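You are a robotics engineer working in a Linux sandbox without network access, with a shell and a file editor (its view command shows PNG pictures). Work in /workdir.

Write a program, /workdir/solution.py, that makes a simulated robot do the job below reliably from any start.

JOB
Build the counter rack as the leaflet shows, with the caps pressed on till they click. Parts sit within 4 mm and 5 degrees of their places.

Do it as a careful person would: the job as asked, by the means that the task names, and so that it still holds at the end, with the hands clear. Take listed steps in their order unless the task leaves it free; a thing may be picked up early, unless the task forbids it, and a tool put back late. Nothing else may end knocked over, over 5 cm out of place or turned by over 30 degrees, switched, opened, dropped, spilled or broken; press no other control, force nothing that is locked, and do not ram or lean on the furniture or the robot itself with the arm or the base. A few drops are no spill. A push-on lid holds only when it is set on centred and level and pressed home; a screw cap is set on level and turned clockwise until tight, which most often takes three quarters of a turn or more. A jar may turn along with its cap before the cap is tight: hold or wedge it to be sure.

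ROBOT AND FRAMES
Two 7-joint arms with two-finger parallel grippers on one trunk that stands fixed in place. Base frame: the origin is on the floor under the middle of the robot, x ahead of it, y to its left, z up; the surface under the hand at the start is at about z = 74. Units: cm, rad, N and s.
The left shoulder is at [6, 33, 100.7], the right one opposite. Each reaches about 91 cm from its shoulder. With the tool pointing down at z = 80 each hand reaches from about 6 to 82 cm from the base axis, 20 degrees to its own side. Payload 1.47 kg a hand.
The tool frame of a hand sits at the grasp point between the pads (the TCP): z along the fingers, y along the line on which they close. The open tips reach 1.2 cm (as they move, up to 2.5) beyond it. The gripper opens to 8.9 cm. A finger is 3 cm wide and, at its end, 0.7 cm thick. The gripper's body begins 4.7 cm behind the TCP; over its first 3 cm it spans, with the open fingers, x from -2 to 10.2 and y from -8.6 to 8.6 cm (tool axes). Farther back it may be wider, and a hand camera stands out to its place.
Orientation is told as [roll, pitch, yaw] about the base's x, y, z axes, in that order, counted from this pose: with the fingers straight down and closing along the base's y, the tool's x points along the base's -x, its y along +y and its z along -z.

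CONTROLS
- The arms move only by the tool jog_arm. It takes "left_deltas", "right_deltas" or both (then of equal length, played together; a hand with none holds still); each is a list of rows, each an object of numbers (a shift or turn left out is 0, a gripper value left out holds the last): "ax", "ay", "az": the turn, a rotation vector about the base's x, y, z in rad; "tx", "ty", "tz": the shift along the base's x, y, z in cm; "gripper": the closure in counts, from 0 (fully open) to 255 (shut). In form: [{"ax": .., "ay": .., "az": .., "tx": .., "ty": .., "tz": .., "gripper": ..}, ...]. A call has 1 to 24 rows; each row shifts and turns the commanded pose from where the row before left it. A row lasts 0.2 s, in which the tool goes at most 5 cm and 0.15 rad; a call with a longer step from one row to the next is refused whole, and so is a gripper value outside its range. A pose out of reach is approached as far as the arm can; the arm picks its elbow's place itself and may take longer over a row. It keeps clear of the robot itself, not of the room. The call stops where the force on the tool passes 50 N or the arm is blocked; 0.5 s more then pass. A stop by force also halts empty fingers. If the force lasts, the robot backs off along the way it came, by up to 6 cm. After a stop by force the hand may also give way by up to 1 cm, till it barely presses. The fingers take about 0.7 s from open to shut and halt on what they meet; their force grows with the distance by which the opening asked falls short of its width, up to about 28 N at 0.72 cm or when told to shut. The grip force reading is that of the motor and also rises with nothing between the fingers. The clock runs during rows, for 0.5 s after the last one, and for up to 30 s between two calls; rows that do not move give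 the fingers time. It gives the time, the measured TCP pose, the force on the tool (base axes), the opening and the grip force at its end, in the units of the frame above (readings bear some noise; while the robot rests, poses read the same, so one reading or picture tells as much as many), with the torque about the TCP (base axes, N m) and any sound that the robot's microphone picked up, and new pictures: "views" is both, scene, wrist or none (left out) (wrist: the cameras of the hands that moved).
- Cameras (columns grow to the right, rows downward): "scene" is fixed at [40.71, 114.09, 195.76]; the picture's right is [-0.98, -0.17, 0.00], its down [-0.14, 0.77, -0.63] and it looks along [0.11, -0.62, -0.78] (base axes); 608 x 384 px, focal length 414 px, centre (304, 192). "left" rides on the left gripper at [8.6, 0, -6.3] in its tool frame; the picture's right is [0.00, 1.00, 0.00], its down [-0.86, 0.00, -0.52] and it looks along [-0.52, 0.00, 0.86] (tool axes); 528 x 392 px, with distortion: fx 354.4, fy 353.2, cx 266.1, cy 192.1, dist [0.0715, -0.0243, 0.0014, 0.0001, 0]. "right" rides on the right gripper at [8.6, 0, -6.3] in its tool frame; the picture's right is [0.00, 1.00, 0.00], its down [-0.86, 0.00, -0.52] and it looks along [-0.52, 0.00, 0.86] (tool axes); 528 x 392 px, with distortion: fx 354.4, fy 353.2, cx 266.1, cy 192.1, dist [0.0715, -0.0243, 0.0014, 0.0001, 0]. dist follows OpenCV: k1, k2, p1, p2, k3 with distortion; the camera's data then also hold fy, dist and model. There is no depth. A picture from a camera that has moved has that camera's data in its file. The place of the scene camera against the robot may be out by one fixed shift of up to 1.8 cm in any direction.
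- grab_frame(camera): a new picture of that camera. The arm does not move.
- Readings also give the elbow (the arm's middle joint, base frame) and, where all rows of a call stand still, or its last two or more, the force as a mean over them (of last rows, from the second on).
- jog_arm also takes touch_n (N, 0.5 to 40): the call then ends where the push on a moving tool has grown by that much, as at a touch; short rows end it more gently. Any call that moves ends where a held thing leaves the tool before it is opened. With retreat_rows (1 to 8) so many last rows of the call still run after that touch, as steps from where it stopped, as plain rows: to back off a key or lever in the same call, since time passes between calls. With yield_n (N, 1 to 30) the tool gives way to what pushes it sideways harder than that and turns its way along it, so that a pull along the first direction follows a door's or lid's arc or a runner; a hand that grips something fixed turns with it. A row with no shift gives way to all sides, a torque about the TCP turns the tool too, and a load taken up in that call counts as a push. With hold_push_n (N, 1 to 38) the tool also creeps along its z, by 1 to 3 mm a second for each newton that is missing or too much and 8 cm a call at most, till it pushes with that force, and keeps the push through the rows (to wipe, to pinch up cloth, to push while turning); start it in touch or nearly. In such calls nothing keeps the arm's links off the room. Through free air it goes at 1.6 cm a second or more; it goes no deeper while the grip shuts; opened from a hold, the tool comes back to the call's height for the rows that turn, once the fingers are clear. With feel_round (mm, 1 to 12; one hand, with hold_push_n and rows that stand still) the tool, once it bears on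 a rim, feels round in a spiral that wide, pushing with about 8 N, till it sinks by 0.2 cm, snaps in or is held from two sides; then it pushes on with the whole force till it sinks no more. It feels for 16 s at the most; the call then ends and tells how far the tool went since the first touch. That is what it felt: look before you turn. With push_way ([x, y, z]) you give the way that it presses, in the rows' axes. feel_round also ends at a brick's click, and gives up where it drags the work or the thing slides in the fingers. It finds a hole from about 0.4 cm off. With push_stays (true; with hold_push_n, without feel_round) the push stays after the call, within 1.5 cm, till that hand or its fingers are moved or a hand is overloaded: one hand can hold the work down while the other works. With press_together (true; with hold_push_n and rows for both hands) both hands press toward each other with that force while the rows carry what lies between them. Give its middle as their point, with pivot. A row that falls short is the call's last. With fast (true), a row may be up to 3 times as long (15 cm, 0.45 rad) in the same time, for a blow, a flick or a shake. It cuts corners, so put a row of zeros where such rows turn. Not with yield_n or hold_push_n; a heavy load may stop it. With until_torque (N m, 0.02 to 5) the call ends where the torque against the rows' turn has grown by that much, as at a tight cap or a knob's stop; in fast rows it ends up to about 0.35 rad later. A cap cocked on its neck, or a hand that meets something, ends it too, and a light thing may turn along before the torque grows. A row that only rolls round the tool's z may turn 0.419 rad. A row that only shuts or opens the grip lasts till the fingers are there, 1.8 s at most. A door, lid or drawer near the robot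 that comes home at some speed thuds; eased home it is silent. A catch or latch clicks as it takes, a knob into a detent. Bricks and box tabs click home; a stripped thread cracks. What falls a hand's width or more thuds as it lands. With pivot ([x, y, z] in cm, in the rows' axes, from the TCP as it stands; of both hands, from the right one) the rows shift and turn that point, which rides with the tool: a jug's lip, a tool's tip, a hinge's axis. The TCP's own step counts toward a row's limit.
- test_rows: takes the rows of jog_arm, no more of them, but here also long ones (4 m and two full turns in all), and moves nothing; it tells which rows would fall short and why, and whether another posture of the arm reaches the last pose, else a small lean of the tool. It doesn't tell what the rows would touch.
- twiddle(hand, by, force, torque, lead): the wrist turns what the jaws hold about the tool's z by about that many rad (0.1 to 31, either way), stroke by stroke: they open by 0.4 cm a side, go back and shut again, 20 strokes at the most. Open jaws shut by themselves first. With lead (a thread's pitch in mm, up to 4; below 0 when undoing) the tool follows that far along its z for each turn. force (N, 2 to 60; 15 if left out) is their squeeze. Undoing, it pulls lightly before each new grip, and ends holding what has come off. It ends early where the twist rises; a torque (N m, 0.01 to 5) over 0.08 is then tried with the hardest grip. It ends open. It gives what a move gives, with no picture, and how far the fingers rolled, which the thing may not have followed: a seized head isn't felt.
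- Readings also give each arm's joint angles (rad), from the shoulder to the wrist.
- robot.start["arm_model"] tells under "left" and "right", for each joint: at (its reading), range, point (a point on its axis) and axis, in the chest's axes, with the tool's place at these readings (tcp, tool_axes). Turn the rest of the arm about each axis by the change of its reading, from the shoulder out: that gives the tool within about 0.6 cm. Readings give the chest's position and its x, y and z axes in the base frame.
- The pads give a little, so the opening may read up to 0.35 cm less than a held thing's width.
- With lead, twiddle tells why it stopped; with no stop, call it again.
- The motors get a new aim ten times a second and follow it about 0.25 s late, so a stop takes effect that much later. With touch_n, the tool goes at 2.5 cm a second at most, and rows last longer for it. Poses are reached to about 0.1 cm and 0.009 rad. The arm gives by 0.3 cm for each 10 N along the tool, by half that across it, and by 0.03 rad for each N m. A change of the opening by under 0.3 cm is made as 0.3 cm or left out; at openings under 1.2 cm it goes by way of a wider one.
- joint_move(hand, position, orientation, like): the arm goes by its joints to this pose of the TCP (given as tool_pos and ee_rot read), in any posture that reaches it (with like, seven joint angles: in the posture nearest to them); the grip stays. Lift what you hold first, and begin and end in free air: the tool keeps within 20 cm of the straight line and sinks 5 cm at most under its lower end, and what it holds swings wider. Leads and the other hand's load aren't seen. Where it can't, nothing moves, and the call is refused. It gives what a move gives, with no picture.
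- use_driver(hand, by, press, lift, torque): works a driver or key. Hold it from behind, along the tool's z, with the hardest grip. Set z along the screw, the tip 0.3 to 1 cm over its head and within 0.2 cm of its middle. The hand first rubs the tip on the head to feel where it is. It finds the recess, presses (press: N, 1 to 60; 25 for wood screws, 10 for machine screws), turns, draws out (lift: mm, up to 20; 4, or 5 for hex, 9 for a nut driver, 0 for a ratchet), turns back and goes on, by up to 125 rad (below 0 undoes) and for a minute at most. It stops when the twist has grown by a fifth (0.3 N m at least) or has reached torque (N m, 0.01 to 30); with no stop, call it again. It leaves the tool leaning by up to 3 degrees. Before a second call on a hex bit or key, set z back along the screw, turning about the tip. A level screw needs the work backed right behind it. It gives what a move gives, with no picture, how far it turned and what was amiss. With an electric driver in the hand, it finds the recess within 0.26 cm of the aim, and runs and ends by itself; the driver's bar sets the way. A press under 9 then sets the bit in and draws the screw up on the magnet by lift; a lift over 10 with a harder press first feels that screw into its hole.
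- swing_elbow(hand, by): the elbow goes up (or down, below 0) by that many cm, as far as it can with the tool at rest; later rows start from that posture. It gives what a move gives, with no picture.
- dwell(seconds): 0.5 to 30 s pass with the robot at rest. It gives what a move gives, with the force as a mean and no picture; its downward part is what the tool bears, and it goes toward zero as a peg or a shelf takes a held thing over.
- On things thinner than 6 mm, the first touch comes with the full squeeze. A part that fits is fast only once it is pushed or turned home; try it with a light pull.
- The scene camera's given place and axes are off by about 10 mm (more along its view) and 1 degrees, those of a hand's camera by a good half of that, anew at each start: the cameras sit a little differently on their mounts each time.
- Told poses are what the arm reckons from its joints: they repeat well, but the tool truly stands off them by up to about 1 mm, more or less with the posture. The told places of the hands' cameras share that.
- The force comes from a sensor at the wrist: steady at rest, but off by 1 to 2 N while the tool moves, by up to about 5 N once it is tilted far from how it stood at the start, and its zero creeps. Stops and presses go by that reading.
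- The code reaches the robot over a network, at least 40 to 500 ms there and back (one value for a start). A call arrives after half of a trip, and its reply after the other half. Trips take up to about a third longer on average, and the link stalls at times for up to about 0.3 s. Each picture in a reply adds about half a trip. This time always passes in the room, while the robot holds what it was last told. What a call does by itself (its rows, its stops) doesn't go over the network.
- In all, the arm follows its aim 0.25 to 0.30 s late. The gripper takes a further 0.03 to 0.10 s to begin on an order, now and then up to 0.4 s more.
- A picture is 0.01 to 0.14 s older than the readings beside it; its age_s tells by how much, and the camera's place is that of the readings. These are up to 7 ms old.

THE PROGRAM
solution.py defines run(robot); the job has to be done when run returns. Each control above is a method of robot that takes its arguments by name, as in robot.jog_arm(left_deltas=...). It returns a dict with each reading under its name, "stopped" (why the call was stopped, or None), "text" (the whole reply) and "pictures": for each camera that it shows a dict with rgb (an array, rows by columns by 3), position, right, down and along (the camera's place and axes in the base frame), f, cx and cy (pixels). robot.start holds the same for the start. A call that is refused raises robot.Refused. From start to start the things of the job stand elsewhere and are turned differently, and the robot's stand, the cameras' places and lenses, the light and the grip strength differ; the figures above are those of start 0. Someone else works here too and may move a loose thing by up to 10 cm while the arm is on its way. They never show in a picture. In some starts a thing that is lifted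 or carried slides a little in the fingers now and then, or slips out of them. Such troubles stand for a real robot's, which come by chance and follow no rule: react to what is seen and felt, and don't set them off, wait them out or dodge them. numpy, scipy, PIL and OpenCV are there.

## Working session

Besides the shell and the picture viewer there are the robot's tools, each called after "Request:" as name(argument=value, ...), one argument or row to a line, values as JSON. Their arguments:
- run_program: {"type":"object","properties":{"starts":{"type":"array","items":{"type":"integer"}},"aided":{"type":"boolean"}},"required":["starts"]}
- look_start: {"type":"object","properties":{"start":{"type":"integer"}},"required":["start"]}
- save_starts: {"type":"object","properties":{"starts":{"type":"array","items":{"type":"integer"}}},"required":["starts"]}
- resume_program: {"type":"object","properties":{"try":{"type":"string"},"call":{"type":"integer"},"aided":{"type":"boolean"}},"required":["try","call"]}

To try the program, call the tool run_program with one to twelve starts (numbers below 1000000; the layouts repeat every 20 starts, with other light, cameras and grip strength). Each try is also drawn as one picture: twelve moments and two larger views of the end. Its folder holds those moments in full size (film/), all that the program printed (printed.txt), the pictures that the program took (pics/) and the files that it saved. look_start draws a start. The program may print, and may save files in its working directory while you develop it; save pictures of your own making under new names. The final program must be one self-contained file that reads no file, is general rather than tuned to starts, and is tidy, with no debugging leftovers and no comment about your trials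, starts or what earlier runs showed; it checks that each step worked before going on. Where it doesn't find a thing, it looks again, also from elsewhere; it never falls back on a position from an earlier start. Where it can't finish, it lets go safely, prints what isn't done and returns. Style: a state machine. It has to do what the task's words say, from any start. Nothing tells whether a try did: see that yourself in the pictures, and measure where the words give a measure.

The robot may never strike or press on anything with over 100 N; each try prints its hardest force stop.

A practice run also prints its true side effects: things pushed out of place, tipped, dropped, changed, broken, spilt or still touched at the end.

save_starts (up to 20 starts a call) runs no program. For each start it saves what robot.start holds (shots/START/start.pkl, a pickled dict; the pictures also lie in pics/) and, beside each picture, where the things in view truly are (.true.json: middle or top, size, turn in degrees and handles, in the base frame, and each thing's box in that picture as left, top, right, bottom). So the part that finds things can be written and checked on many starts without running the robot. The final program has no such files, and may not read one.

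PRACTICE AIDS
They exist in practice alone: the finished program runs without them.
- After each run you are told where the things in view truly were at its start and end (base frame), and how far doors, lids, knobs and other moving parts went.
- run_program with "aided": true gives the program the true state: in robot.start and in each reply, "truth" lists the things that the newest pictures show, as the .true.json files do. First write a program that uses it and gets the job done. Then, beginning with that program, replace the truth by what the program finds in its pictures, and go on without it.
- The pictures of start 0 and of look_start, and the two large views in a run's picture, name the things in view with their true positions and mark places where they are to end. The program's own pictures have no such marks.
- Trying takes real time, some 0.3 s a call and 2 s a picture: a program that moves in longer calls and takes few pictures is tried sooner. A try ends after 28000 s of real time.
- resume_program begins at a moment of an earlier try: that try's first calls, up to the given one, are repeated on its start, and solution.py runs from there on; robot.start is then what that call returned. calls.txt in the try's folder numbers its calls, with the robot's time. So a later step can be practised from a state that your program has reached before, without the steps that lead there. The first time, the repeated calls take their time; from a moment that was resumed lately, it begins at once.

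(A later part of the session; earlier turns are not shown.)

View /workdir/tmp/b.png

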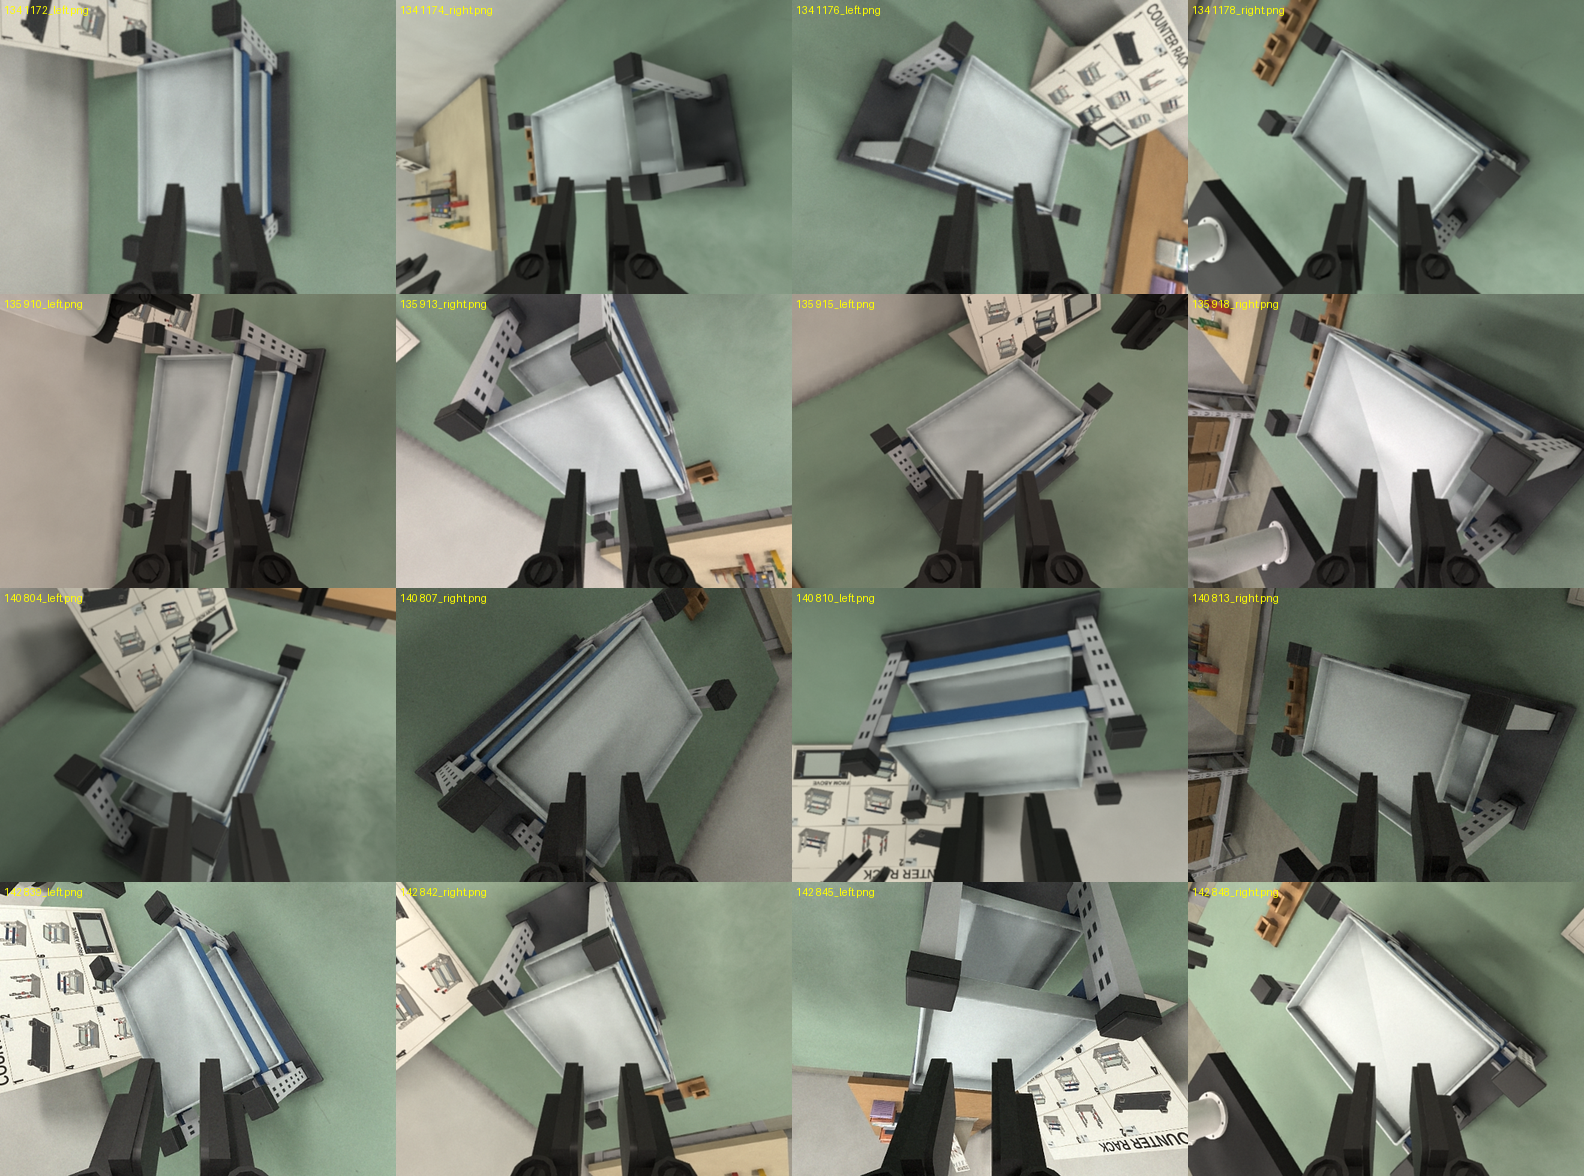

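```bash
cd /workdir && cat dev/mock.py | head -120; cat dev/src/66_routes.py
```

```text
"""planner-only run: perfect perception, kinematic robot.  mock.py [-v] [-dP] layouts"""
import sys,time,traceback,io,contextlib; sys.path.insert(0,'/workdir/dev')
from common import *; import lib as L; from lib import *
np.set_printoptions(precision=2,suppress=True,linewidth=200)
V='-v' in sys.argv; DROP=float(next((a[2:] for a in sys.argv if a.startswith('-d')),0))
class R:
    class Refused(Exception): pass
    def __init__(s,n):
        s.start=load(n); s.st={k:v for k,v in s.start.items() if k!='pictures'}; s.hint=0; s.rng=np.random.default_rng(n); s.t=0; s.pics=0; s.moves=0
    def K(s,h): return s.job.cell.arms[h=='right'].kinematics
    def set(s,h,q):
        T=s.K(h).forward(q); s.st[h+'_joint angles']=q; s.st[h+'_tool_pos']=T[:3,3]; s.st[h+'_ee_rot']=Rotation.from_matrix(T[:3,:3]@TOOL_DOWN).as_euler('xyz')
    def reply(s,text=''): return dict(s.st,stopped=None,text=text)
    def joint_move(s,hand,position,orientation,like):
        s.t+=1.2+1.08*np.abs(np.array(like)-s.st[hand+"_joint angles"]).max(); s.moves+=1; s.set(hand,np.array(like))
        a=s.job.cell.arms[hand=='right']
        if a.load and s.rng.random()<DROP: s.st[hand+'_opening']=0.; s.lost.append((a.load.shape,np.array(position))); s.dropped.append(a.load); LOG.append('DROP')
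        return s.reply()
    def jog_arm(s,left_deltas=None,right_deltas=None,**kw):
        h='left' if left_deltas else 'right'; rows=left_deltas or right_deltas; q=np.array(s.st[h+'_joint angles']); T=s.K(h).forward(q); s.t+=.7
        for r in rows:
            d=np.array([r.get(k,0.) for k in ROW_KEYS]); T=pose(T[:3,3]+d[:3],turn(d[3:])@T[:3,:3]); s.t+=max(.2,norm(d[:3])/2.5)
            q,e=s.K(h).follow(q,T[None],6); q=q[0]
            if e[0]>.15 or s.K(h).slack(q)<0: LOG.append('SHORT%.1f'%e[0])
            if 'gripper' in r: s.st[h+'_opening']=s.hint if r['gripper']==255 else FULL_OPENING*(1-r['gripper']/255)
        s.set(h,q); return dict(s.reply('click' if 'hold_push_n' in kw else ''),stopped='touch' if s.st[h+'_opening']==0 and abs(sum(r.get('tz',0) for r in rows)+2)<.01 else None)
class Vw:
    def __init__(s,arm): s.frame=arm.tool@CAMERA
def look(arm): arm.cell.robot.pics+=1; return Vw(arm)
L.Arm.look=look
L.find_plinth=lambda cell,views: next(p for p in cell.robot.P if p.shape is PLINTH).frame
L.still_there=lambda *a: True
def stock(cell,views,hints=()):
    r=cell.robot; cell.parts+=[h for h in hints if h not in r.dropped]; cell.parts+=[p for p in r.P if p.shape is not PLINTH]; r.P=[]
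    for sh,at in r.lost:
        rests=[sh.alike[k][:3,:3] for k in range(len(sh.alike))] if sh in (CAP,BEAM) else RESTS[sh][-3:]
        for k in range(500):
            Rr=turn(Z*r.rng.uniform(0,7))@rests[r.rng.integers(len(rests))]
            c=at+r.rng.normal(0,3+k/20,3); c[0]=max(c[0],34)
            f=sh.resting(pose(c-Rr@sh.middle,Rr),TABLE)
            if body_gaps(f[None],solid(pose(),sh.hull),merged([solid(*p.blocker) for p in cell.parts]))[0]>.1: break
        cell.parts.append(Part(sh,f)); LOG.append(str(cell.parts[-1].centre[:2].round())+str(f[2,:3].round()))
    r.lost=[]
L.take_stock=stock; L.adjust=lambda *a,**k: None
L.sight_rack=lambda *a: []
for n in ('sight_loose','sight_load','sight_seated'): setattr(L,n,lambda *a,**k: 0)
ow=L.watch
def watch(*a,**k):
    n=0
    for v in ow(*a,**k): n+=1; yield v
    LOG.append('V%d'%n)
L.watch=watch
g=L.grasp
def grasp(arm,part,tool,width,*a): arm.cell.robot.hint=width; return g(arm,part,tool,width,*a)
L.grasp=grasp
def tag(name,f):
    o=getattr(L,name)
    def w(*a,**k):
        LOG.append(f(*a,**k))
        if V: print(LOG[-1],file=sys.stderr)
        return o(*a,**k)
    setattr(L,name,w)
tag('take_up',lambda p:'|%s%s%.0f'%(p.part.shape.name[0],p.arm.name[0].upper(),p.cost)); tag('press_home',lambda pl,p:(setattr(p.arm.cell.robot,'hint',0),'P%s%.0f'%(p.arm.name[0].upper(),np.degrees(np.arcsin(p.offset[2,0]))))[1]); tag('hand_over',lambda *a:'H'); tag('put_in',lambda a,p,pl,**k:'S' if isinstance(p,Spot) else 'i%.0f'%pl.cost+('^%.1f'%pl.drop if pl.drop else ''))
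for s in [int(a) for a in sys.argv[1:] if a[0]!='-']:
    LOG=[]; r=R(s); r.P=found_parts(s); r.lost=[]; r.dropped=[]; t=time.time(); r.job=Job(r); out=io.StringIO()
    try:
        with contextlib.redirect_stdout(out): r.job.run()
    except Exception: traceback.print_exc()
    msgs=[l for l in out.getvalue().split('\n') if l and not l.endswith('is in.') and not l.endswith('has clicked.') and 'slipped' not in l]
    print(s,'cpu %.0fs robot %.0fs pics %d moves %d'%(time.time()-t,r.t,r.pics,r.moves),''.join(x if x[0] in '|HSi' else ' '+x+' ' for x in LOG),msgs[:6],msgs[6:][-1:],flush=True)
# --------------------------------------------------------------------------------------
# Choosing arms and grasps
# --------------------------------------------------------------------------------------

LEAST_GAP, HOVER, LIFT = 0.22, 8.0, 4.5
HANDOVER_COST, SET_DOWN_COST = 4.0, 25.0
RESTS = {UPRIGHT: [np.eye(3), *quarter_turns((X, [1, 3]), (Y, [3]))], BEAM: [np.eye(3), *quarter_turns((X, [1, 3, 2]))],
         DECK: [np.eye(3), *quarter_turns((X, [0.25, -0.25, 0.5, -0.5]), (Y, [0.25, -0.25, 0.5, -0.5]))],
         CAP: [np.eye(3), *quarter_turns((X, [1, 2]))]}


def sweep(paths, anchor):
    """The poses along the paths, at most 3 cm apart, beginning with the anchor."""
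    yield paths[:, anchor]
    for a, b in itertools.pairwise(paths.swapaxes(0, 1)):
        shift = b[:, :3, 3] - a[:, :3, 3]
        count = math.ceil(norm(shift).max() / 3.0)
        for k in range(count):
            yield shifted(a, shift * k / count)
    yield paths[:, -1]


def judge(arm, space, paths, widths, anchor, daring=0.0):
    """Cost and first posture for each path of the hand, with fingers set for things of these widths.

    At a high cost, the hand may come closer to things than it should by as much as daring.
    """
    kinematics = arm.kinematics
    wrists = backed(paths[:, anchor], -kinematics.wrist_in_tool[2])[:, :3, 3]
    reach = kinematics.upper + kinematics.fore + norm(kinematics.wrist_in_tool[:2])
    gaps = np.where(norm(wrists - kinematics.shoulder) < reach, FAR, -FAR)
    for width in np.unique(widths[gaps > 0]):
        hand, group = hand_solid(width, width + FINGER_ROOM), np.nonzero((widths == width) & (gaps > 0))[0]
        for tools in sweep(paths[group], anchor):
            alive = gaps[group] > LEAST_GAP - daring
            apart = np.where(table_gaps(tools[alive], hand) > LEAST_GAP, FAR, -FAR)
            apart[apart > 0] = body_gaps(tools[alive][apart > 0], hand, space.things)
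            gaps[group[alive]] = np.minimum(gaps[group[alive]], apart)
    costs, joints = reach_along(space, paths, hand_solid(4.0), arm.joints, gaps > LEAST_GAP - daring, anchor)
    return Reach(costs + 1.5 * (1 - ramp(gaps, LEAST_GAP, 1.5)) + 60 * np.maximum(LEAST_GAP - gaps, 0), joints)


def picking(arm, space, part, tools, widths, daring):
    """Cost and first posture for taking the part with each grasp; space does not hold the part."""
    at = part.frame @ tools
    lifted = body_gaps(np.array([raised(part.frame, h) for h in (0.0, 1.5, 3.0, LIFT)]), solid(pose(), part.shape.hull), space.things)
    blocked = np.inf if lifted.min() < min(0.0, lifted[0]) - 0.3 else 0.0
    costs, joints = judge(arm, space, np.stack([backed(at, HOVER), at, raised(at, LIFT)], 1), widths, 1, daring)
    return Reach(costs + blocked, joints)


def least_drops(space, place, goals, tools, widths):
    """How far over its seat the part has to be let go, for the fingers to keep off what is below."""
    gaps, seated = np.zeros((len(place.drops), len(tools))), goals @ tools
    for (k, drop), width in itertools.product(enumerate(place.drops if len(place.drops) > 1 else ()), np.unique(widths)):
        gaps[k, widths == width] = space.hand_gaps(raised(seated[widths == width], drop), hand_solid(width, width + FINGER_ROOM))
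    return np.array(place.drops)[np.argmax(gaps >= np.minimum(LEAST_GAP + 0.1, gaps[-1] - 0.02), 0)]


def way_out(place, seated):
    """The hand's poses after it has let go."""
    back = backed(seated, place.draw_back)
    return [back, shifted(back, np.maximum(place.rise_to - back[..., 2:3, 3], 0.0) * Z)]


def placing(arm, space, place, goals, tools, widths):
    """Cost and first posture for bringing the part to each goal with the grasp that goes with it."""
    ways = np.array([[step.frame for step in place.way_in(goal)] for goal in goals.reshape(-1, 4, 4)]) @ tools[:, None]
    drops = least_drops(space, place, goals, tools, widths)
    seated = shifted(goals @ tools, drops[:, None] * Z)
    paths = np.concatenate([ways, np.stack([seated, *way_out(place, seated)], 1)], 1)
    costs, joints = judge(arm, space, paths, widths, ways.shape[1])
    return Reach(costs + 1.5 * drops, joints)


def passed_on(crowded, costs):
    """For each giver's grasp, the cost of going on by way of each taker's grasp."""
    return HANDOVER_COST + crowded + costs.astype(np.float32)


def onward_costs(cell, place):
    """For each arm and grasp, the cost of getting from there into the place, by up to two handovers."""
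    shape, grasps, loads = place.shape, grasps_of(place.shape), [arm.load for arm in cell.arms]
    direct = {}
    for arm in cell.arms:
        square, costs = ~grasps.askew, np.full(len(grasps.tools), np.inf)
        costs[square] = placing(arm, cell.space(arm, loads, postures=()), place, place.goal(),
                                grasps.tools[square], grasps.widths[square]).costs
        direct[arm] = costs[twins_of(shape)].min(0)
    onward = direct
    for _ in range(2 if shape in (UPRIGHT, BEAM) else 0):
        onward = {arm: np.minimum(direct[arm], passed_on(crowding_of(shape), taking_costs(shape, onward[arm.other])).min(1))
                  for arm in cell.arms}
    return onward


def taking_costs(shape, onward):
    grasps = grasps_of(shape)
    return np.where(grasps.askew, np.inf, grasps.costs + onward)


@cache
def set_down_costs(shape):
    """Cost of going on by way of the table. It is least for grasps from the part's upper side, and most
    for those that can neither lay a deck the right way up nor a cap on its side.
    """
    grasps, rests = grasps_of(shape), {DECK: RESTS[DECK][:1], CAP: RESTS[CAP][:2]}.get(shape, ())
    gaps = [table_gaps(shape.resting(pose(rotation=rest) @ symmetry, TABLE) @ grasps.tools, hand_solid(3.0 if shape is CAP else 1.5))
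            for rest in rests for symmetry in shape.symmetry]
    underneath = np.max(gaps, 0) < LEAST_GAP if gaps else False
    return SET_DOWN_COST + 2.0 * (1 + grasps.tools[:, 2, 2]) * (shape is not UPRIGHT) + 6.0 * underneath


Pick = namedtuple("Pick", "cost arm part tool width joints")


def best_pick(cell, part, onward=None, without=(), extra=(), unrest=0.0):
    """The cheapest way to take up a part, counting what has to follow. Unrest makes the choice freer and bolder."""
    grasps, picks, daring = grasps_of(part.shape), [], min(0.15 * unrest, 0.6)
    usable = ~grasps.askew | (part.frame[2, 2] > 0.99) | (part.shape is DECK)
    for arm in cell.arms:
        costs, joints = np.full(len(usable), np.inf), np.zeros((len(usable), 7))
        space = cell.space(arm, [part, *without], extra, postures=())
        costs[usable], joints[usable] = picking(arm, space, part, grasps.tools[usable], grasps.widths[usable], daring)
        costs += grasps.costs + np.minimum(set_down_costs(part.shape), onward[arm] if onward else np.inf)
        best = np.argmin(costs + unrest * cell.random.random(len(costs)))
        picks.append(Pick(costs[best], arm, part, grasps.tools[best], grasps.widths[best], joints[best]))
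    return min(picks, key=lambda pick: pick.cost)


def obstructions(cell, part, others):
    """Those of the other parts that have to go before this one can be taken up, and the room that this will need."""
    pick = best_pick(cell, part, None, others)
    if not np.isfinite(pick.cost):
        return [], []
    for other in sorted(others, key=lambda other: -norm(other.centre - part.centre)):
        fewer = [each for each in others if each is not other]
        if np.isfinite((without_it := best_pick(cell, part, None, fewer)).cost):
            others, pick = fewer, without_it
    frames = pick.arm.kinematics.frames(np.array(postures_along(pick.arm, pick.joints, [part.frame @ pick.tool])))
    return others, [solid(tool, hand_boxes(FULL_OPENING)) for tool in frames[2]] + [
        solid(pose(), link_cubes(balls, 1.1)) for balls in link_balls(*frames)]


def plan_meeting(giver, tool, width):
    """Postures in which the giver shows its load and the other hand hovers before this grasp on it."""
    cell, taker, part = giver.cell, giver.other, giver.load
    own = inverse(giver.grip)
    rotations = Rotation.random(2500, cell.random).as_matrix()
    across = unit(rotations @ (backed(own, 24.0) - backed(tool, 24.0))[:3, 3]) * giver.side
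    forward = rotations @ (own[:3, 2] + tool[:3, 2])
    rotations = rotations[(across[:, 1] > 0.6) & (forward[:, 0] > -0.3) & (forward[:, 2] < 0.5)]
    centres = cell.random.uniform((42, -14, 88), (58, 14, 114), (len(rotations), 3))
    frames = pose(centres - rotations @ part.shape.middle, rotations)
    spaces = [cell.space(arm, [part], postures=()) for arm in (giver, taker)]
    frames = frames[spaces[0].hand_gaps(frames, solid(pose(), part.shape.hull)) > 3.0]
    if not len(frames):
        return None
    paths = (np.stack([frames @ own, backed(frames @ own, HOVER)], 1), np.stack([backed(frames @ tool, HOVER), frames @ tool], 1))
    giving = judge(giver, spaces[0], paths[0], np.full(len(frames), giver.opening + 2.0), 0)
    taking = judge(taker, spaces[1], paths[1], np.full(len(frames), width + 2.0), 1)
    costs = giving.costs + taking.costs + 0.04 * (frames[:, :3, :3] @ part.shape.middle + frames[:, :3, 3])[:, 2]
    for k in np.argsort(costs)[:min(20, np.isfinite(costs).sum())]:
        giver_ends, taker_ends = (np.vstack([reach.joints[k], arm.kinematics.follow(reach.joints[k], path[k, 1:], 4)[0]])
                                  for arm, reach, path in zip((giver, taker), (giving, taking), paths))
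        if cell.space(taker, [part], postures=giver_ends).gaps(taker_ends, hand_solid(width + 2.0)).min() > 0.8:
            return giving.joints[k], taking.joints[k]
    return None


Plan = namedtuple("Plan", "cost joints symmetry drop")


def plan_placing(arm, places):
    """For each of these places of one kind, the best way to put the load there with the grip as it is."""
    place, symmetry = places[0], np.array(arm.load.shape.symmetry)
    space = arm.cell.space(arm, postures=())
    goals = np.repeat([place.goal() for place in places], len(symmetry), 0)
    tools = np.tile(symmetry @ inverse(arm.grip), (len(places), 1, 1))
    widths = np.full(len(tools), arm.opening)
    reach, drops = placing(arm, space, place, goals, tools, widths), least_drops(space, place, goals, tools, widths)
    best = reach.costs.reshape(len(places), -1).argmin(1)
    return [Plan(reach.costs[k], reach.joints[k], symmetry[choice], drops[k])
            for choice, k in zip(best, best + len(symmetry) * np.arange(len(places)))]


Handover = namedtuple("Handover", "cost tool width postures")


def plan_handover(giver, onward, limit, unrest):
    """The best handover that costs less than the limit, or None."""
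    shape, grasps = giver.load.shape, grasps_of(giver.load.shape)
    costs = passed_on(crowding(inverse(giver.grip)[None], grasps.tools)[0], taking_costs(shape, onward[giver.other]))
    costs = costs + unrest * giver.cell.random.random(len(costs))
    for k in np.argsort(costs)[:12]:
        postures = costs[k] < limit and plan_meeting(giver, grasps.tools[k], grasps.widths[k])
        if postures:
            return Handover(costs[k], grasps.tools[k], grasps.widths[k], postures)
    return None


TIP_CORNER, TIP_RADIUS = np.array([0.9, 0.0, 1.82]), 0.6
Press = namedtuple("Press", "cost arm offset joints")


def finger_tip_poses():
    """Tool poses that bear on the origin with shut finger tips, flat or leaning on one corner, and their costs."""
    leans, yaws = np.array(list(itertools.product((0, -25, 25, -45, 45, -65, 65), range(0, 360, 15)))).T
    rotations = turn(np.outer(yaws * DEG, Z)) @ turn(np.outer(leans * DEG, Y)) @ TOOL_DOWN
    corners = TIP_CORNER * np.stack([-np.sign(leans), *np.ones((2, len(leans)))], 1)
    return pose(TIP_RADIUS * Z - np.einsum("nij,nj->ni", rotations, corners), rotations), 0.12 * np.abs(leans)


def plan_press(cell, cap, unrest):
    """The best way to bear on the middle of a cap."""
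    tips, lean_costs = finger_tip_poses()
    offsets, presses = raised(tips, CAP_HEIGHT), []
    over = raised(shifted(offsets, cap.frame[:3, 3]), 1.2)
    for arm in cell.arms:
        costs, joints = judge(arm, cell.space(arm, [cap], postures=()), np.stack([backed(over, 5.0), over], 1), np.zeros(len(over)), 1)
        costs = costs + lean_costs + 2 * unrest * cell.random.random(len(costs))
        best = np.argmin(costs)
        presses.append(Press(costs[best], arm, offsets[best], joints[best]))
    return min(presses, key=lambda press: press.cost)


def plan_set_down(arm, rack=(), onward=None, reserved=()):
    """A free spot for the load, outside the reserved room, from which it is easily taken up again once the rack stands.

    A deck that cannot be laid flat is set down aslant, on one edge.
    """
    cell, shape, abreast, options = arm.cell, arm.load.shape, arm.cell.rack[0].centre[1], []
    things = merged([cell.space(arm, extra=rack, postures=()).things, *reserved])
    for number, rest in enumerate(RESTS[shape]):
        places = cell.random.uniform((36, abreast - 52, 0, -math.pi), (62, abreast + 52, 0, math.pi), (1500, 4))
        frames = pose(places[:, :3], turn(np.outer(places[:, 3], Z))) @ shape.resting(pose(-rest @ shape.middle, rest), TABLE)
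        gaps = body_gaps(frames, solid(pose(), grown(shape.hull, 1.5)), things)
        inland = (frames[:, 0, :3] @ shape.corners.T).min(1) + frames[:, 0, 3] > 34
        chosen = np.argsort(-gaps - cell.random.random(len(gaps)))
        chosen = chosen[inland[chosen] & (gaps[chosen] > 0)][:80]
        if not len(chosen) or shape is DECK and any(np.isfinite(option[0]) for option in options):
            continue
        spots = [Spot(shape, frame) for frame in frames[chosen]]
        plans = plan_placing(arm, spots)
        costs = np.array([plan.cost for plan in plans]) + 0.5 * (FAR - gaps[chosen])
        for k in np.argsort(costs)[:min(3, np.isfinite(costs).sum())]:
            again = best_pick(cell, Part(shape, spots[k].rest), onward, [arm.load], rack).cost
            options.append((costs[k] + again + (3.0 if number and not onward else 0.0), spots[k], plans[k]))
    cost, spot, plan = min(options, key=lambda option: option[0], default=(np.inf, None, None))
    if not np.isfinite(cost):
        raise Setback(f"there is no spot to set the {shape.name} down")
    return spot, plan
```

```bash
cd /workdir && cat dev/src/30_parts.py dev/src/62_grasps.py; sed -n 1,111p dev/src/20_kinematics.py
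```

```text
# --------------------------------------------------------------------------------------
# The parts, as unions of boxes
# --------------------------------------------------------------------------------------

TABLE = 74.0
BLUE, DARK, WOOD, LIGHT, COOL = range(5)
CORNERS = np.array(list(itertools.product((-1.0, 1.0), repeat=3)))


def span(x, y, z):
    """A box from its extent along each axis: a (low, high) pair, or a width about zero."""
    return [(-v / 2, v / 2) if np.isscalar(v) else (min(v), max(v)) for v in (x, y, z)]


def walls(outer, inner, z, centre=(0.0, 0.0)):
    """Four boxes round a rectangular opening."""
    (ox, oy), (ix, iy) = np.broadcast_to(outer, 2) / 2, np.broadcast_to(inner, 2) / 2
    boxes = [span((s * ix, s * ox), 2 * oy, z) for s in (-1, 1)] + [span(2 * ix, (s * iy, s * oy), z) for s in (-1, 1)]
    return list(np.array(boxes) + np.array([*centre, 0.0])[:, None])


def box_corners(boxes):
    return boxes.mean(2)[:, None] + CORNERS * np.diff(boxes)[:, None, :, 0] / 2


def box_edges(box):
    """Points along each edge, the normals of its two faces and, for points meant for near views alone, their spacing."""
    for axis, sides in itertools.product(range(3), np.ndindex(2, 2)):
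        length = box[axis, 1] - box[axis, 0]
        if length > 0.45:
            count = 3 * int(np.clip(round(2.2 * math.sqrt(length) + 0.3 * length), 2, 18))
            line, faces = np.empty((count, 3)), np.zeros((2, 3))
            line[:, axis] = box[axis, 0] + length * (np.arange(count) + 0.5) / count
            for k, side in enumerate(sides):
                other = (axis + 1 + k) % 3
                line[:, other], faces[k, other] = box[other, side], 2 * side - 1
            yield line, faces, np.where(np.arange(count) % 3 == 1, np.inf, length / count)


def quarter_turns(*axes_and_counts):
    """Rotations by so many quarter turns about each axis."""
    return [turn(axis * count * math.pi / 2) for axis, counts in axes_and_counts for count in counts]


class Shape:
    """Boxes to look at, coarser boxes to keep clear of, and sample points on the edges.

    Turns in symmetry leave the shape as it is; turns in alike leave it much the same to look at.
    """

    def __init__(self, name, colour, boxes, hull=None, bevel=0.0, slots=(), hollow=None, symmetry=(), alike=()):
        self.name, self.colour, self.bevel = name, colour, bevel
        self.boxes = np.array(boxes, float)
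        self.hull = self.boxes if hull is None else np.array(hull, float)
        self.bounds = np.stack([self.boxes[:, :, 0].min(0), self.boxes[:, :, 1].max(0)], -1)
        self.middle, self.long_axis = Z * self.bounds[2].mean(), np.argmax(np.diff(self.bounds))
        self.corners = box_corners(self.hull).reshape(-1, 3)
        self.symmetry, self.alike = ([pose(self.middle - rotation @ self.middle, rotation) for rotation in (np.eye(3), *turns)]
                                     for turns in (symmetry, alike))
        samples = [*self.edge_samples(), *self.crease_samples(hollow), *self.slot_samples(slots)]
        self.points, self.normals, self.owner, self.spacing = (np.array(column) for column in zip(*samples))
        self.printed = self.owner < 0
        self.tangents = cross(self.normals[:, 0], self.normals[:, 1])

    def contains(self, points):
        inside = (points[:, None] > self.boxes[..., 0]) & (points[:, None] < self.boxes[..., 1])
        return inside.all(2).any(1)

    def edge_samples(self):
        """Points on the outward edges of the union, with the normals of the two faces there."""
        for number, box in enumerate(self.boxes):
            for line, faces, spacings in box_edges(box):
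                probes = [faces[0] + faces[1], faces[0] - faces[1], faces[1] - faces[0]]
                for k in np.nonzero(~np.any([self.contains(line + 0.02 * probe) for probe in probes], 0))[0]:
                    yield line[k], faces, number, spacings[k]

    @staticmethod
    def crease_samples(hollow):
        """Points on the inward edges of a hollow that is open at the top."""
        for line, faces, spacings in box_edges(np.array(hollow)) if hollow else ():
            if faces[:, 2].max() < 1:
                yield from ((point, -faces, 0, spacing) for point, spacing in zip(line, spacings))

    def resting(self, frame, height):
        """The frame, raised or lowered until the shape's lowest corner is at the height."""
        return shifted(frame, Z * (height - apply(frame, self.corners)[:, 2].min()))

    @staticmethod
    def slot_samples(slots):
        """Points round the dark slots, with the face's normal and the way out of the slot."""
        for centre, way in itertools.product(slots, (X, -X, Z, -Z)):
            yield centre + way * (0.2, 0, 0.5), np.array([Y * np.sign(centre[1]), way]), -1, np.inf


HALF_TURNS = quarter_turns((Z, [2]))

PLATE, SOCKET_TOP = 1.2, 3.8
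SOCKETS = [(x, y) for x in (-13.5, 13.5) for y in (-6.5, 6.5)]
PLINTH = Shape(
    "plinth", DARK,
    [span(32, 18, (0, PLATE))]
    + [b for s in SOCKETS for b in walls(2.9, 2.1, (PLATE, 3.55), s) + walls(2.9, 2.5, (3.55, SOCKET_TOP), s)],
    hull=[span(32, 18, (0, PLATE))] + [span((x - 1.45, x + 1.45), (y - 1.45, y + 1.45), (PLATE, SOCKET_TOP))
                                       for x, y in SOCKETS],
    bevel=0.04, symmetry=HALF_TURNS)

POST, POST_HEIGHT = 2.0, 21.5
POCKET_FLOORS, POCKET_DEPTH = (5.1, 15.6), 2.8
UPRIGHT = Shape(
    "upright", LIGHT,
    [span(POST, POST, (0, POST_HEIGHT - 0.15)), span(1.7, 1.7, (POST_HEIGHT - 0.15, POST_HEIGHT))]
    + [span((1, 2.4), 0.86, (z - 0.5, z)) for z in POCKET_FLOORS]
    + [span((1, 2.4), (s * 0.43, s * 0.84), (z - 0.5, z + 2.55)) for z in POCKET_FLOORS for s in (-1, 1)]
    + [span((1, 2.2), (s * 0.68, s * 0.84), (z + 2.55, z + POCKET_DEPTH)) for z in POCKET_FLOORS for s in (-1, 1)],
    hull=[span(POST, POST, (0, POST_HEIGHT))] + [span((1, 2.4), 1.7, (z - 0.5, z + POCKET_DEPTH)) for z in POCKET_FLOORS],
    slots=[np.array([x, y, 4.6 + 2.7 * k]) for x in (-0.37, 0.37) for y in (-1, 1) for k in range(6)],
    alike=quarter_turns((Z, [1, 2, 3]), (X, [2]), (Y, [2]), (unit(X + Y), [2]), (unit(X - Y), [2])))

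TONGUE_DROP, BEAM_TOP = 0.9, 1.1
BEAM = Shape(
    "beam", BLUE,
    [span(21.95, 1.4, 2 * BEAM_TOP)] + [span((s * 10.975, s * 12.4), 0.8, (-TONGUE_DROP, BEAM_TOP)) for s in (-1, 1)],
    bevel=0.04, symmetry=HALF_TURNS, alike=quarter_turns((X, [1, 2, 3])))

RIB, DECK_TOP = 0.7, 2.8
DECK = Shape(
    "deck", COOL,
    [span(21.6, 14.4, (RIB, RIB + 0.3))] + walls((21.6, 14.4), (21.0, 13.8), (RIB + 0.3, DECK_TOP))
    + [span(20, (s * 5.25, s * 5.65), (0, RIB)) for s in (-1, 1)],
    hollow=span(21.0, 13.8, (RIB + 0.3, DECK_TOP)), bevel=0.12, symmetry=HALF_TURNS)
DECK_FLIP = pose((RIB + DECK_TOP) * Z, turn(math.pi * X))

CAP_WIDTH, CAP_HEIGHT, CAP_DEPTH = 2.7, 1.8, 1.3
CAP = Shape(
    "cap", DARK,
    [span(CAP_WIDTH, CAP_WIDTH, (CAP_DEPTH, CAP_HEIGHT))] + walls(CAP_WIDTH, 2.1, (0, CAP_DEPTH)),
    hull=[span(CAP_WIDTH, CAP_WIDTH, (0, CAP_HEIGHT))], bevel=0.08,
    symmetry=quarter_turns((Z, [1, 2, 3])), alike=quarter_turns((X, [1, 2, 3]), (Y, [1, 3])))
CAP_FLIP = pose(CAP_HEIGHT * Z, turn(math.pi * X))

HOLDER_CUPS = (-9.6, -3.2, 3.2, 9.6)
HOLDER = Shape(
    "holder", WOOD,
    [span(25, 7, (0, 0.7))] + [b for x in HOLDER_CUPS for b in walls(3.8, 2.3, (0.7, 3), (x, 0))],
    hull=[span(25, 7, (0, 0.7))] + [span((x - 1.9, x + 1.9), 3.8, (0.7, 3)) for x in HOLDER_CUPS], symmetry=HALF_TURNS)

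LEAFLET_LEAN = turn(-54 * DEG * Y)
LEAFLET = Shape(
    "leaflet", LIGHT, [span(12, 42, 0.3)],
    hull=[span((-6, 27), 42.4, 0.3), span((1, 9), 42.4, (-8, 0)), span((9, 27), 42.4, (-12, 0))])

BAR = Shape("bar", LIGHT, [span(POST, POST, (0, POST_HEIGHT))])


class Part:
    """A thing in the room, where it is believed to be."""

    def __init__(self, shape, frame, done=False):
        self.shape, self.frame, self.done = shape, frame, done

    @property
    def level(self):
        """Whether it rests squarely on the table."""
        return np.abs(self.frame[2, :3]).max() > 0.99999 and abs(apply(self.frame, self.shape.corners)[:, 2].min() - TABLE) < 0.01

    @property
    def centre(self):
        return apply(self.frame, self.shape.middle)

    @property
    def blocker(self):
        return self.frame, self.shape.hull
# --------------------------------------------------------------------------------------
# Grasps, as tool poses in the part's frame
# --------------------------------------------------------------------------------------

Grasps = namedtuple("Grasps", "tools widths costs askew")
FINGER_ROOM = 1.1
HAND_BALLS = np.array([(0, 0, 0.5, 3.0), (0, 3.5, -4.5, 3.4), (0, -3.5, -4.5, 3.4), (0, 0, -10.5, 5.8),
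                       (0, 0, -17, 5.8), (9.2, 0, -8.5, 3.6), (0, 0, -26, 8.5)])


def backed(tools, distance):
    """The tool poses, drawn back along their fingers."""
    return shifted(tools, -distance * tools[..., :3, 2])


def pinches(shape, centres, closing, width, depths, cost=0.0, askew=False, angles=range(0, 360, 15)):
    """Grasps that close along one line round the centres, with the tips so deep beyond them."""
    first = -Z if abs(closing[2]) < 0.5 else Y
    tools, costs = [], []
    for centre, depth, angle, sign in itertools.product(np.array(centres, float), depths, angles, (1, -1)):
        approach = math.cos(angle * DEG) * first + math.sin(angle * DEG) * cross(closing, first)
        tools.append(pose(centre + approach * (depth - tip_reach(width)), axes_from(approach, sign * closing)))
        costs.append(cost + 0.1 * norm(centre - shape.middle) + 0.8 * (max(depths) - depth))
    tools, hand, part = np.array(tools), hand_solid(width + 0.4, width + FINGER_ROOM), solid(pose(), shape.hull)
    free = np.min([body_gaps(backed(tools, distance), hand, part) for distance in (0, 2, 4)], 0) > 0.15
    return Grasps(tools[free], np.full(free.sum(), width), np.array(costs)[free], np.full(free.sum(), askew))


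def corner_pinches(shape, centres, width, depths):
    """Grasps on a square part that are turned against its faces, for where the arm can do no better."""
    return [pinches(shape, centres, heading((quarter + angle) * DEG),
                    round(width * math.sqrt(2) * math.cos((45 - abs(angle)) * DEG), 2), depths,
                    cost=1.0 + abs(angle) / 15, askew=True, angles=range(-90, 91, 15))
            for quarter in (0, 90) for angle in (-30, -15, 15, 30, 45)]


@cache
def grasps_of(shape):
    """All grasps on a shape. Those that are askew serve only to set it down elsewhere."""
    if shape is UPRIGHT:
        along = [(0, 0, z) for z in (2.5, 6.3, 9.8, 11.5, 13.2, 16.5, 20.2)]
        groups = [pinches(shape, along, closing, POST, (0.55, 1.5)) for closing in (X, Y)]
        groups += corner_pinches(shape, [(0, 0, 11.5), (0, 0, 20.2)], POST, (1.8,))
    elif shape is BEAM:
        along = [(x, 0, 0) for x in range(-8, 9, 2)]
        angles = [side + tilt for side in (0, 180) for tilt in range(-60, 61, 15)]
        groups = [pinches(shape, along, Y, 1.4, (0.0, 0.75), angles=angles),
                  pinches(shape, along, Y, 1.4, (-0.35,), cost=3.0, angles=range(-30, 31, 15)),
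                  pinches(shape, along, Z, 2.2, (0.35, 0.9), cost=0.8, angles=angles)]
    elif shape is DECK:
        angles, depths = range(-60, 61, 10), (0.3, 0.65, 0.95)
        groups = [pinches(shape, [(x, y, 2.2) for x in (-4, -2, 0, 2, 4) for y in (-7.05, 7.05)], Y, 0.3, depths, angles=angles),
                  pinches(shape, [(x, y, 2.2) for x in (-10.65, 10.65) for y in (-2, 0, 2)], X, 0.3, depths, 3.0, angles=angles)]
        groups = [group._replace(costs=group.costs + 0.3 * np.abs(dot(group.tools[:, :2, 3], cross(group.tools[:, :3, 1], Z)[:, :2])))
                  for group in groups]
        for side, (x, y) in ((0, (0, -7.2)), (90, (10.8, 0)), (180, (0, 7.2)), (270, (-10.8, 0))):
            edge = [(x + step * (not x), y + step * (not y), (RIB + DECK_TOP) / 2) for step in (-3, 0, 3)]
            groups.append(pinches(shape, edge, Z, DECK_TOP - RIB, (0.7, 1.2), 4.0, True, range(side - 45, side + 46, 15)))
    else:
        centre = [(0, 0, 1.0)]
        groups = [pinches(shape, centre, closing, CAP_WIDTH, (-0.1, 0.3, 0.7)) for closing in (X, Y)]
        groups += corner_pinches(shape, centre, CAP_WIDTH, (0.3, 0.7))
    return Grasps(*(np.concatenate(column) for column in zip(*groups)))


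@cache
def twins_of(shape):
    """For each turn that leaves the shape as it is, which grasp each grasp turns into."""
    tools = grasps_of(shape).tools
    return np.array([cdist((symmetry @ tools).reshape(-1, 16), tools.reshape(-1, 16)).argmin(1) for symmetry in shape.symmetry])


def crowding(first, second, least_gap=0.2):
    """Cost of having one hand at each of the first tool poses and the other at each of the second."""
    one, two = (HAND_BALLS[:, :3] @ np.swapaxes(tools[:, :3, :3], 1, 2) + tools[:, None, :3, 3] for tools in (first, second))
    gaps = np.full((len(first), len(second)), FAR)
    for a, b in np.ndindex(len(HAND_BALLS), len(HAND_BALLS)):
        np.minimum(gaps, cdist(one[:, a], two[:, b]) - HAND_BALLS[a, 3] - HAND_BALLS[b, 3], out=gaps)
    spread = ramp(cdist(one[:, -1], two[:, -1]), 20.0, 42.0)
    return np.where(gaps > least_gap, 0.25 * (FAR - gaps) + 2.0 * (1 - spread), np.inf).astype(np.float32)


@cache
def crowding_of(shape):
    """Crowding for all pairs of grasps, with room to spare for a part that will not sit just as planned."""
    return crowding(grasps_of(shape).tools, grasps_of(shape).tools, 0.7)
# --------------------------------------------------------------------------------------
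# Arm kinematics
# --------------------------------------------------------------------------------------

def signed_angle(a, b, axis):
    return np.arctan2(dot(cross(a, b), axis), dot(a, b))


class Kinematics:
    """Forward and closed-form inverse kinematics of one arm, from the robot's own arm model."""

    def __init__(self, model, chest):
        self.zero = np.array(model["at"])
        self.low, self.high = np.array(model["range"]).T
        self.points = apply(chest, model["point"])
        self.axes = unit(np.array(model["axis"]) @ chest[:3, :3].T)
        tool_axes = Rotation.from_matrix(np.array(model["tool_axes"]).T).as_matrix()
        self.tool = chest @ pose(model["tcp"], tool_axes)
        self.skews = np.array([np.cross(np.eye(3), axis) for axis in self.axes])
        self.shoulder, elbow, wrist = self.points[[0, 3, 4]]
        self.upper, self.fore = norm(elbow - self.shoulder), norm(wrist - elbow)
        self.upper_lean = signed_angle(elbow - self.shoulder, self.axes[2], self.axes[3])
        self.fore_lean = signed_angle(wrist - elbow, self.axes[4], self.axes[3])
        self.bend = np.sign(signed_angle(elbow - self.shoulder, wrist - elbow, self.axes[3]))
        self.wrist_in_tool = apply(inverse(self.tool), wrist)
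        self.axes_in_tool = self.axes[5:] @ self.tool[:3, :3]
        self.offset = self.zero - self.angles_between(self.axes, self.tool[:3, 1])

    @staticmethod
    def angles_between(axes, closing):
        """Each joint's angle, up to a constant, from the axes on either side of it."""
        before = np.concatenate([np.broadcast_to(X, axes[..., :1, :].shape), axes[..., :-1, :]], -2)
        after = np.concatenate([axes[..., 1:, :], closing[..., None, :]], -2)
        return signed_angle(before, after, axes)

    def frames(self, joints):
        """Points on the seven axes, the axes and the tool pose for each row of joint angles."""
        change = np.atleast_2d(joints) - self.zero
        count = len(change)
        sines, versines = np.sin(change)[..., None, None], 1 - np.cos(change)[..., None, None]
        steps = np.eye(3) + sines * self.skews + versines * (self.skews @ self.skews)
        points, axes = np.empty((count, 7, 3)), np.empty((count, 7, 3))
        rotation, point = np.broadcast_to(np.eye(3), (count, 3, 3)), self.points[0]
        links = np.diff(np.vstack([self.points, self.tool[:3, 3]]), axis=0)
        for k in range(7):
            rotation = rotation @ steps[:, k]
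            points[:, k], axes[:, k] = point, rotation @ self.axes[k]
            point = point + rotation @ links[k]
        return points, axes, pose(point, rotation @ self.tool[:3, :3])

    def forward(self, joints):
        return self.frames(joints)[2][0]

    def solve(self, tools, samples=60, margin=0.12):
        """All postures for the tool poses, sampled over the last joint: (pose index, joints)."""
        tools = tools.reshape(-1, 4, 4)
        last = np.linspace(self.low[6] + margin, self.high[6] - margin, samples)
        back = turn(np.outer(self.zero[6] - last, self.axes_in_tool[1]))
        rotations = tools[:, :3, :3]
        spans = (np.einsum("nij,kj->nki", rotations, back @ self.wrist_in_tool)
                 + (tools[:, :3, 3] - self.shoulder)[:, None])
        lengths = norm(spans)
        index, sample = np.nonzero((lengths < self.upper + self.fore - 0.02) & (lengths > 15))
        length = lengths[index, sample]
        line = spans[index, sample] / length[:, None]
        axis6 = np.einsum("nij,nj->ni", rotations[index], (back @ self.axes_in_tool[0])[sample])
        spread = self.upper ** 2 - self.fore ** 2
        upper = self.upper_lean - self.bend * np.arccos((length ** 2 + spread) / (2 * length * self.upper))
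        fore = self.fore_lean + self.bend * np.arccos((length ** 2 - spread) / (2 * length * self.fore))
        along = dot(axis6, line)
        share = -along / (np.tan(fore) * np.sqrt(np.maximum(1 - along ** 2, 1e-9)))
        keep = np.tile(np.nonzero(np.abs(share) < 1)[0], 4)
        index, line, axis6, upper, fore, share = (v[keep] for v in (index, line, axis6, upper, fore, share))
        swivel, flip = np.repeat([[1, 1], [1, -1], [-1, 1], [-1, -1]], len(keep) // 4, 0).T
        across = unit(axis6 - along[keep, None] * line)
        side = share[:, None] * across + (swivel * np.sqrt(1 - share ** 2))[:, None] * cross(line, across)
        axes = np.empty((len(keep), 7, 3))
        axes[:, 0] = self.axes[0]
        axes[:, 2] = np.cos(upper)[:, None] * line + np.sin(upper)[:, None] * side
        axes[:, 1] = flip[:, None] * unit(cross(axes[:, 0], axes[:, 2]))
        axes[:, 3] = cross(line, side)
        axes[:, 4] = np.cos(fore)[:, None] * line + np.sin(fore)[:, None] * side
        axes[:, 5] = axis6
        axes[:, 6] = rotations[index] @ self.axes_in_tool[1]
        middle = (self.low + self.high) / 2
        joints = middle + wrap(self.angles_between(axes, rotations[index, :, 1]) + self.offset - middle)
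        good = self.slack(joints) > margin - 1e-3
        return index[good], joints[good]

    def slack(self, joints):
        """Distance to the nearest joint limit."""
        return np.minimum(joints - self.low, self.high - joints).min(-1)

    def jacobian(self, joints, reach=30.0):
        """Tool poses and Jacobians, with shifts counted in units of the given reach."""
        points, axes, tools = self.frames(joints)
        linear = cross(axes, tools[:, None, :3, 3] - points) / reach
        return tools, np.concatenate([linear, axes], -1).transpose(0, 2, 1)

    def follow(self, joints, tools, rounds=3, reach=30.0):
        """The nearest postures that reach the tool poses, and by how much each falls short."""
        joints = np.array(joints, float, ndmin=2)
        for k in range(rounds + 1):
            now, jacobian = self.jacobian(joints, reach)
            shift, spin = difference(now, tools)
            error = np.concatenate([shift / reach, spin], -1)
            if k == rounds:
                return joints, norm(error) * reach
            transposed = jacobian.transpose(0, 2, 1)
            step = (transposed @ np.linalg.solve(jacobian @ transposed + 2e-4 * np.eye(6), error[..., None]))[..., 0]
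            joints = joints + step / np.maximum(1, np.abs(step).max(-1, keepdims=True) / 0.4)
```

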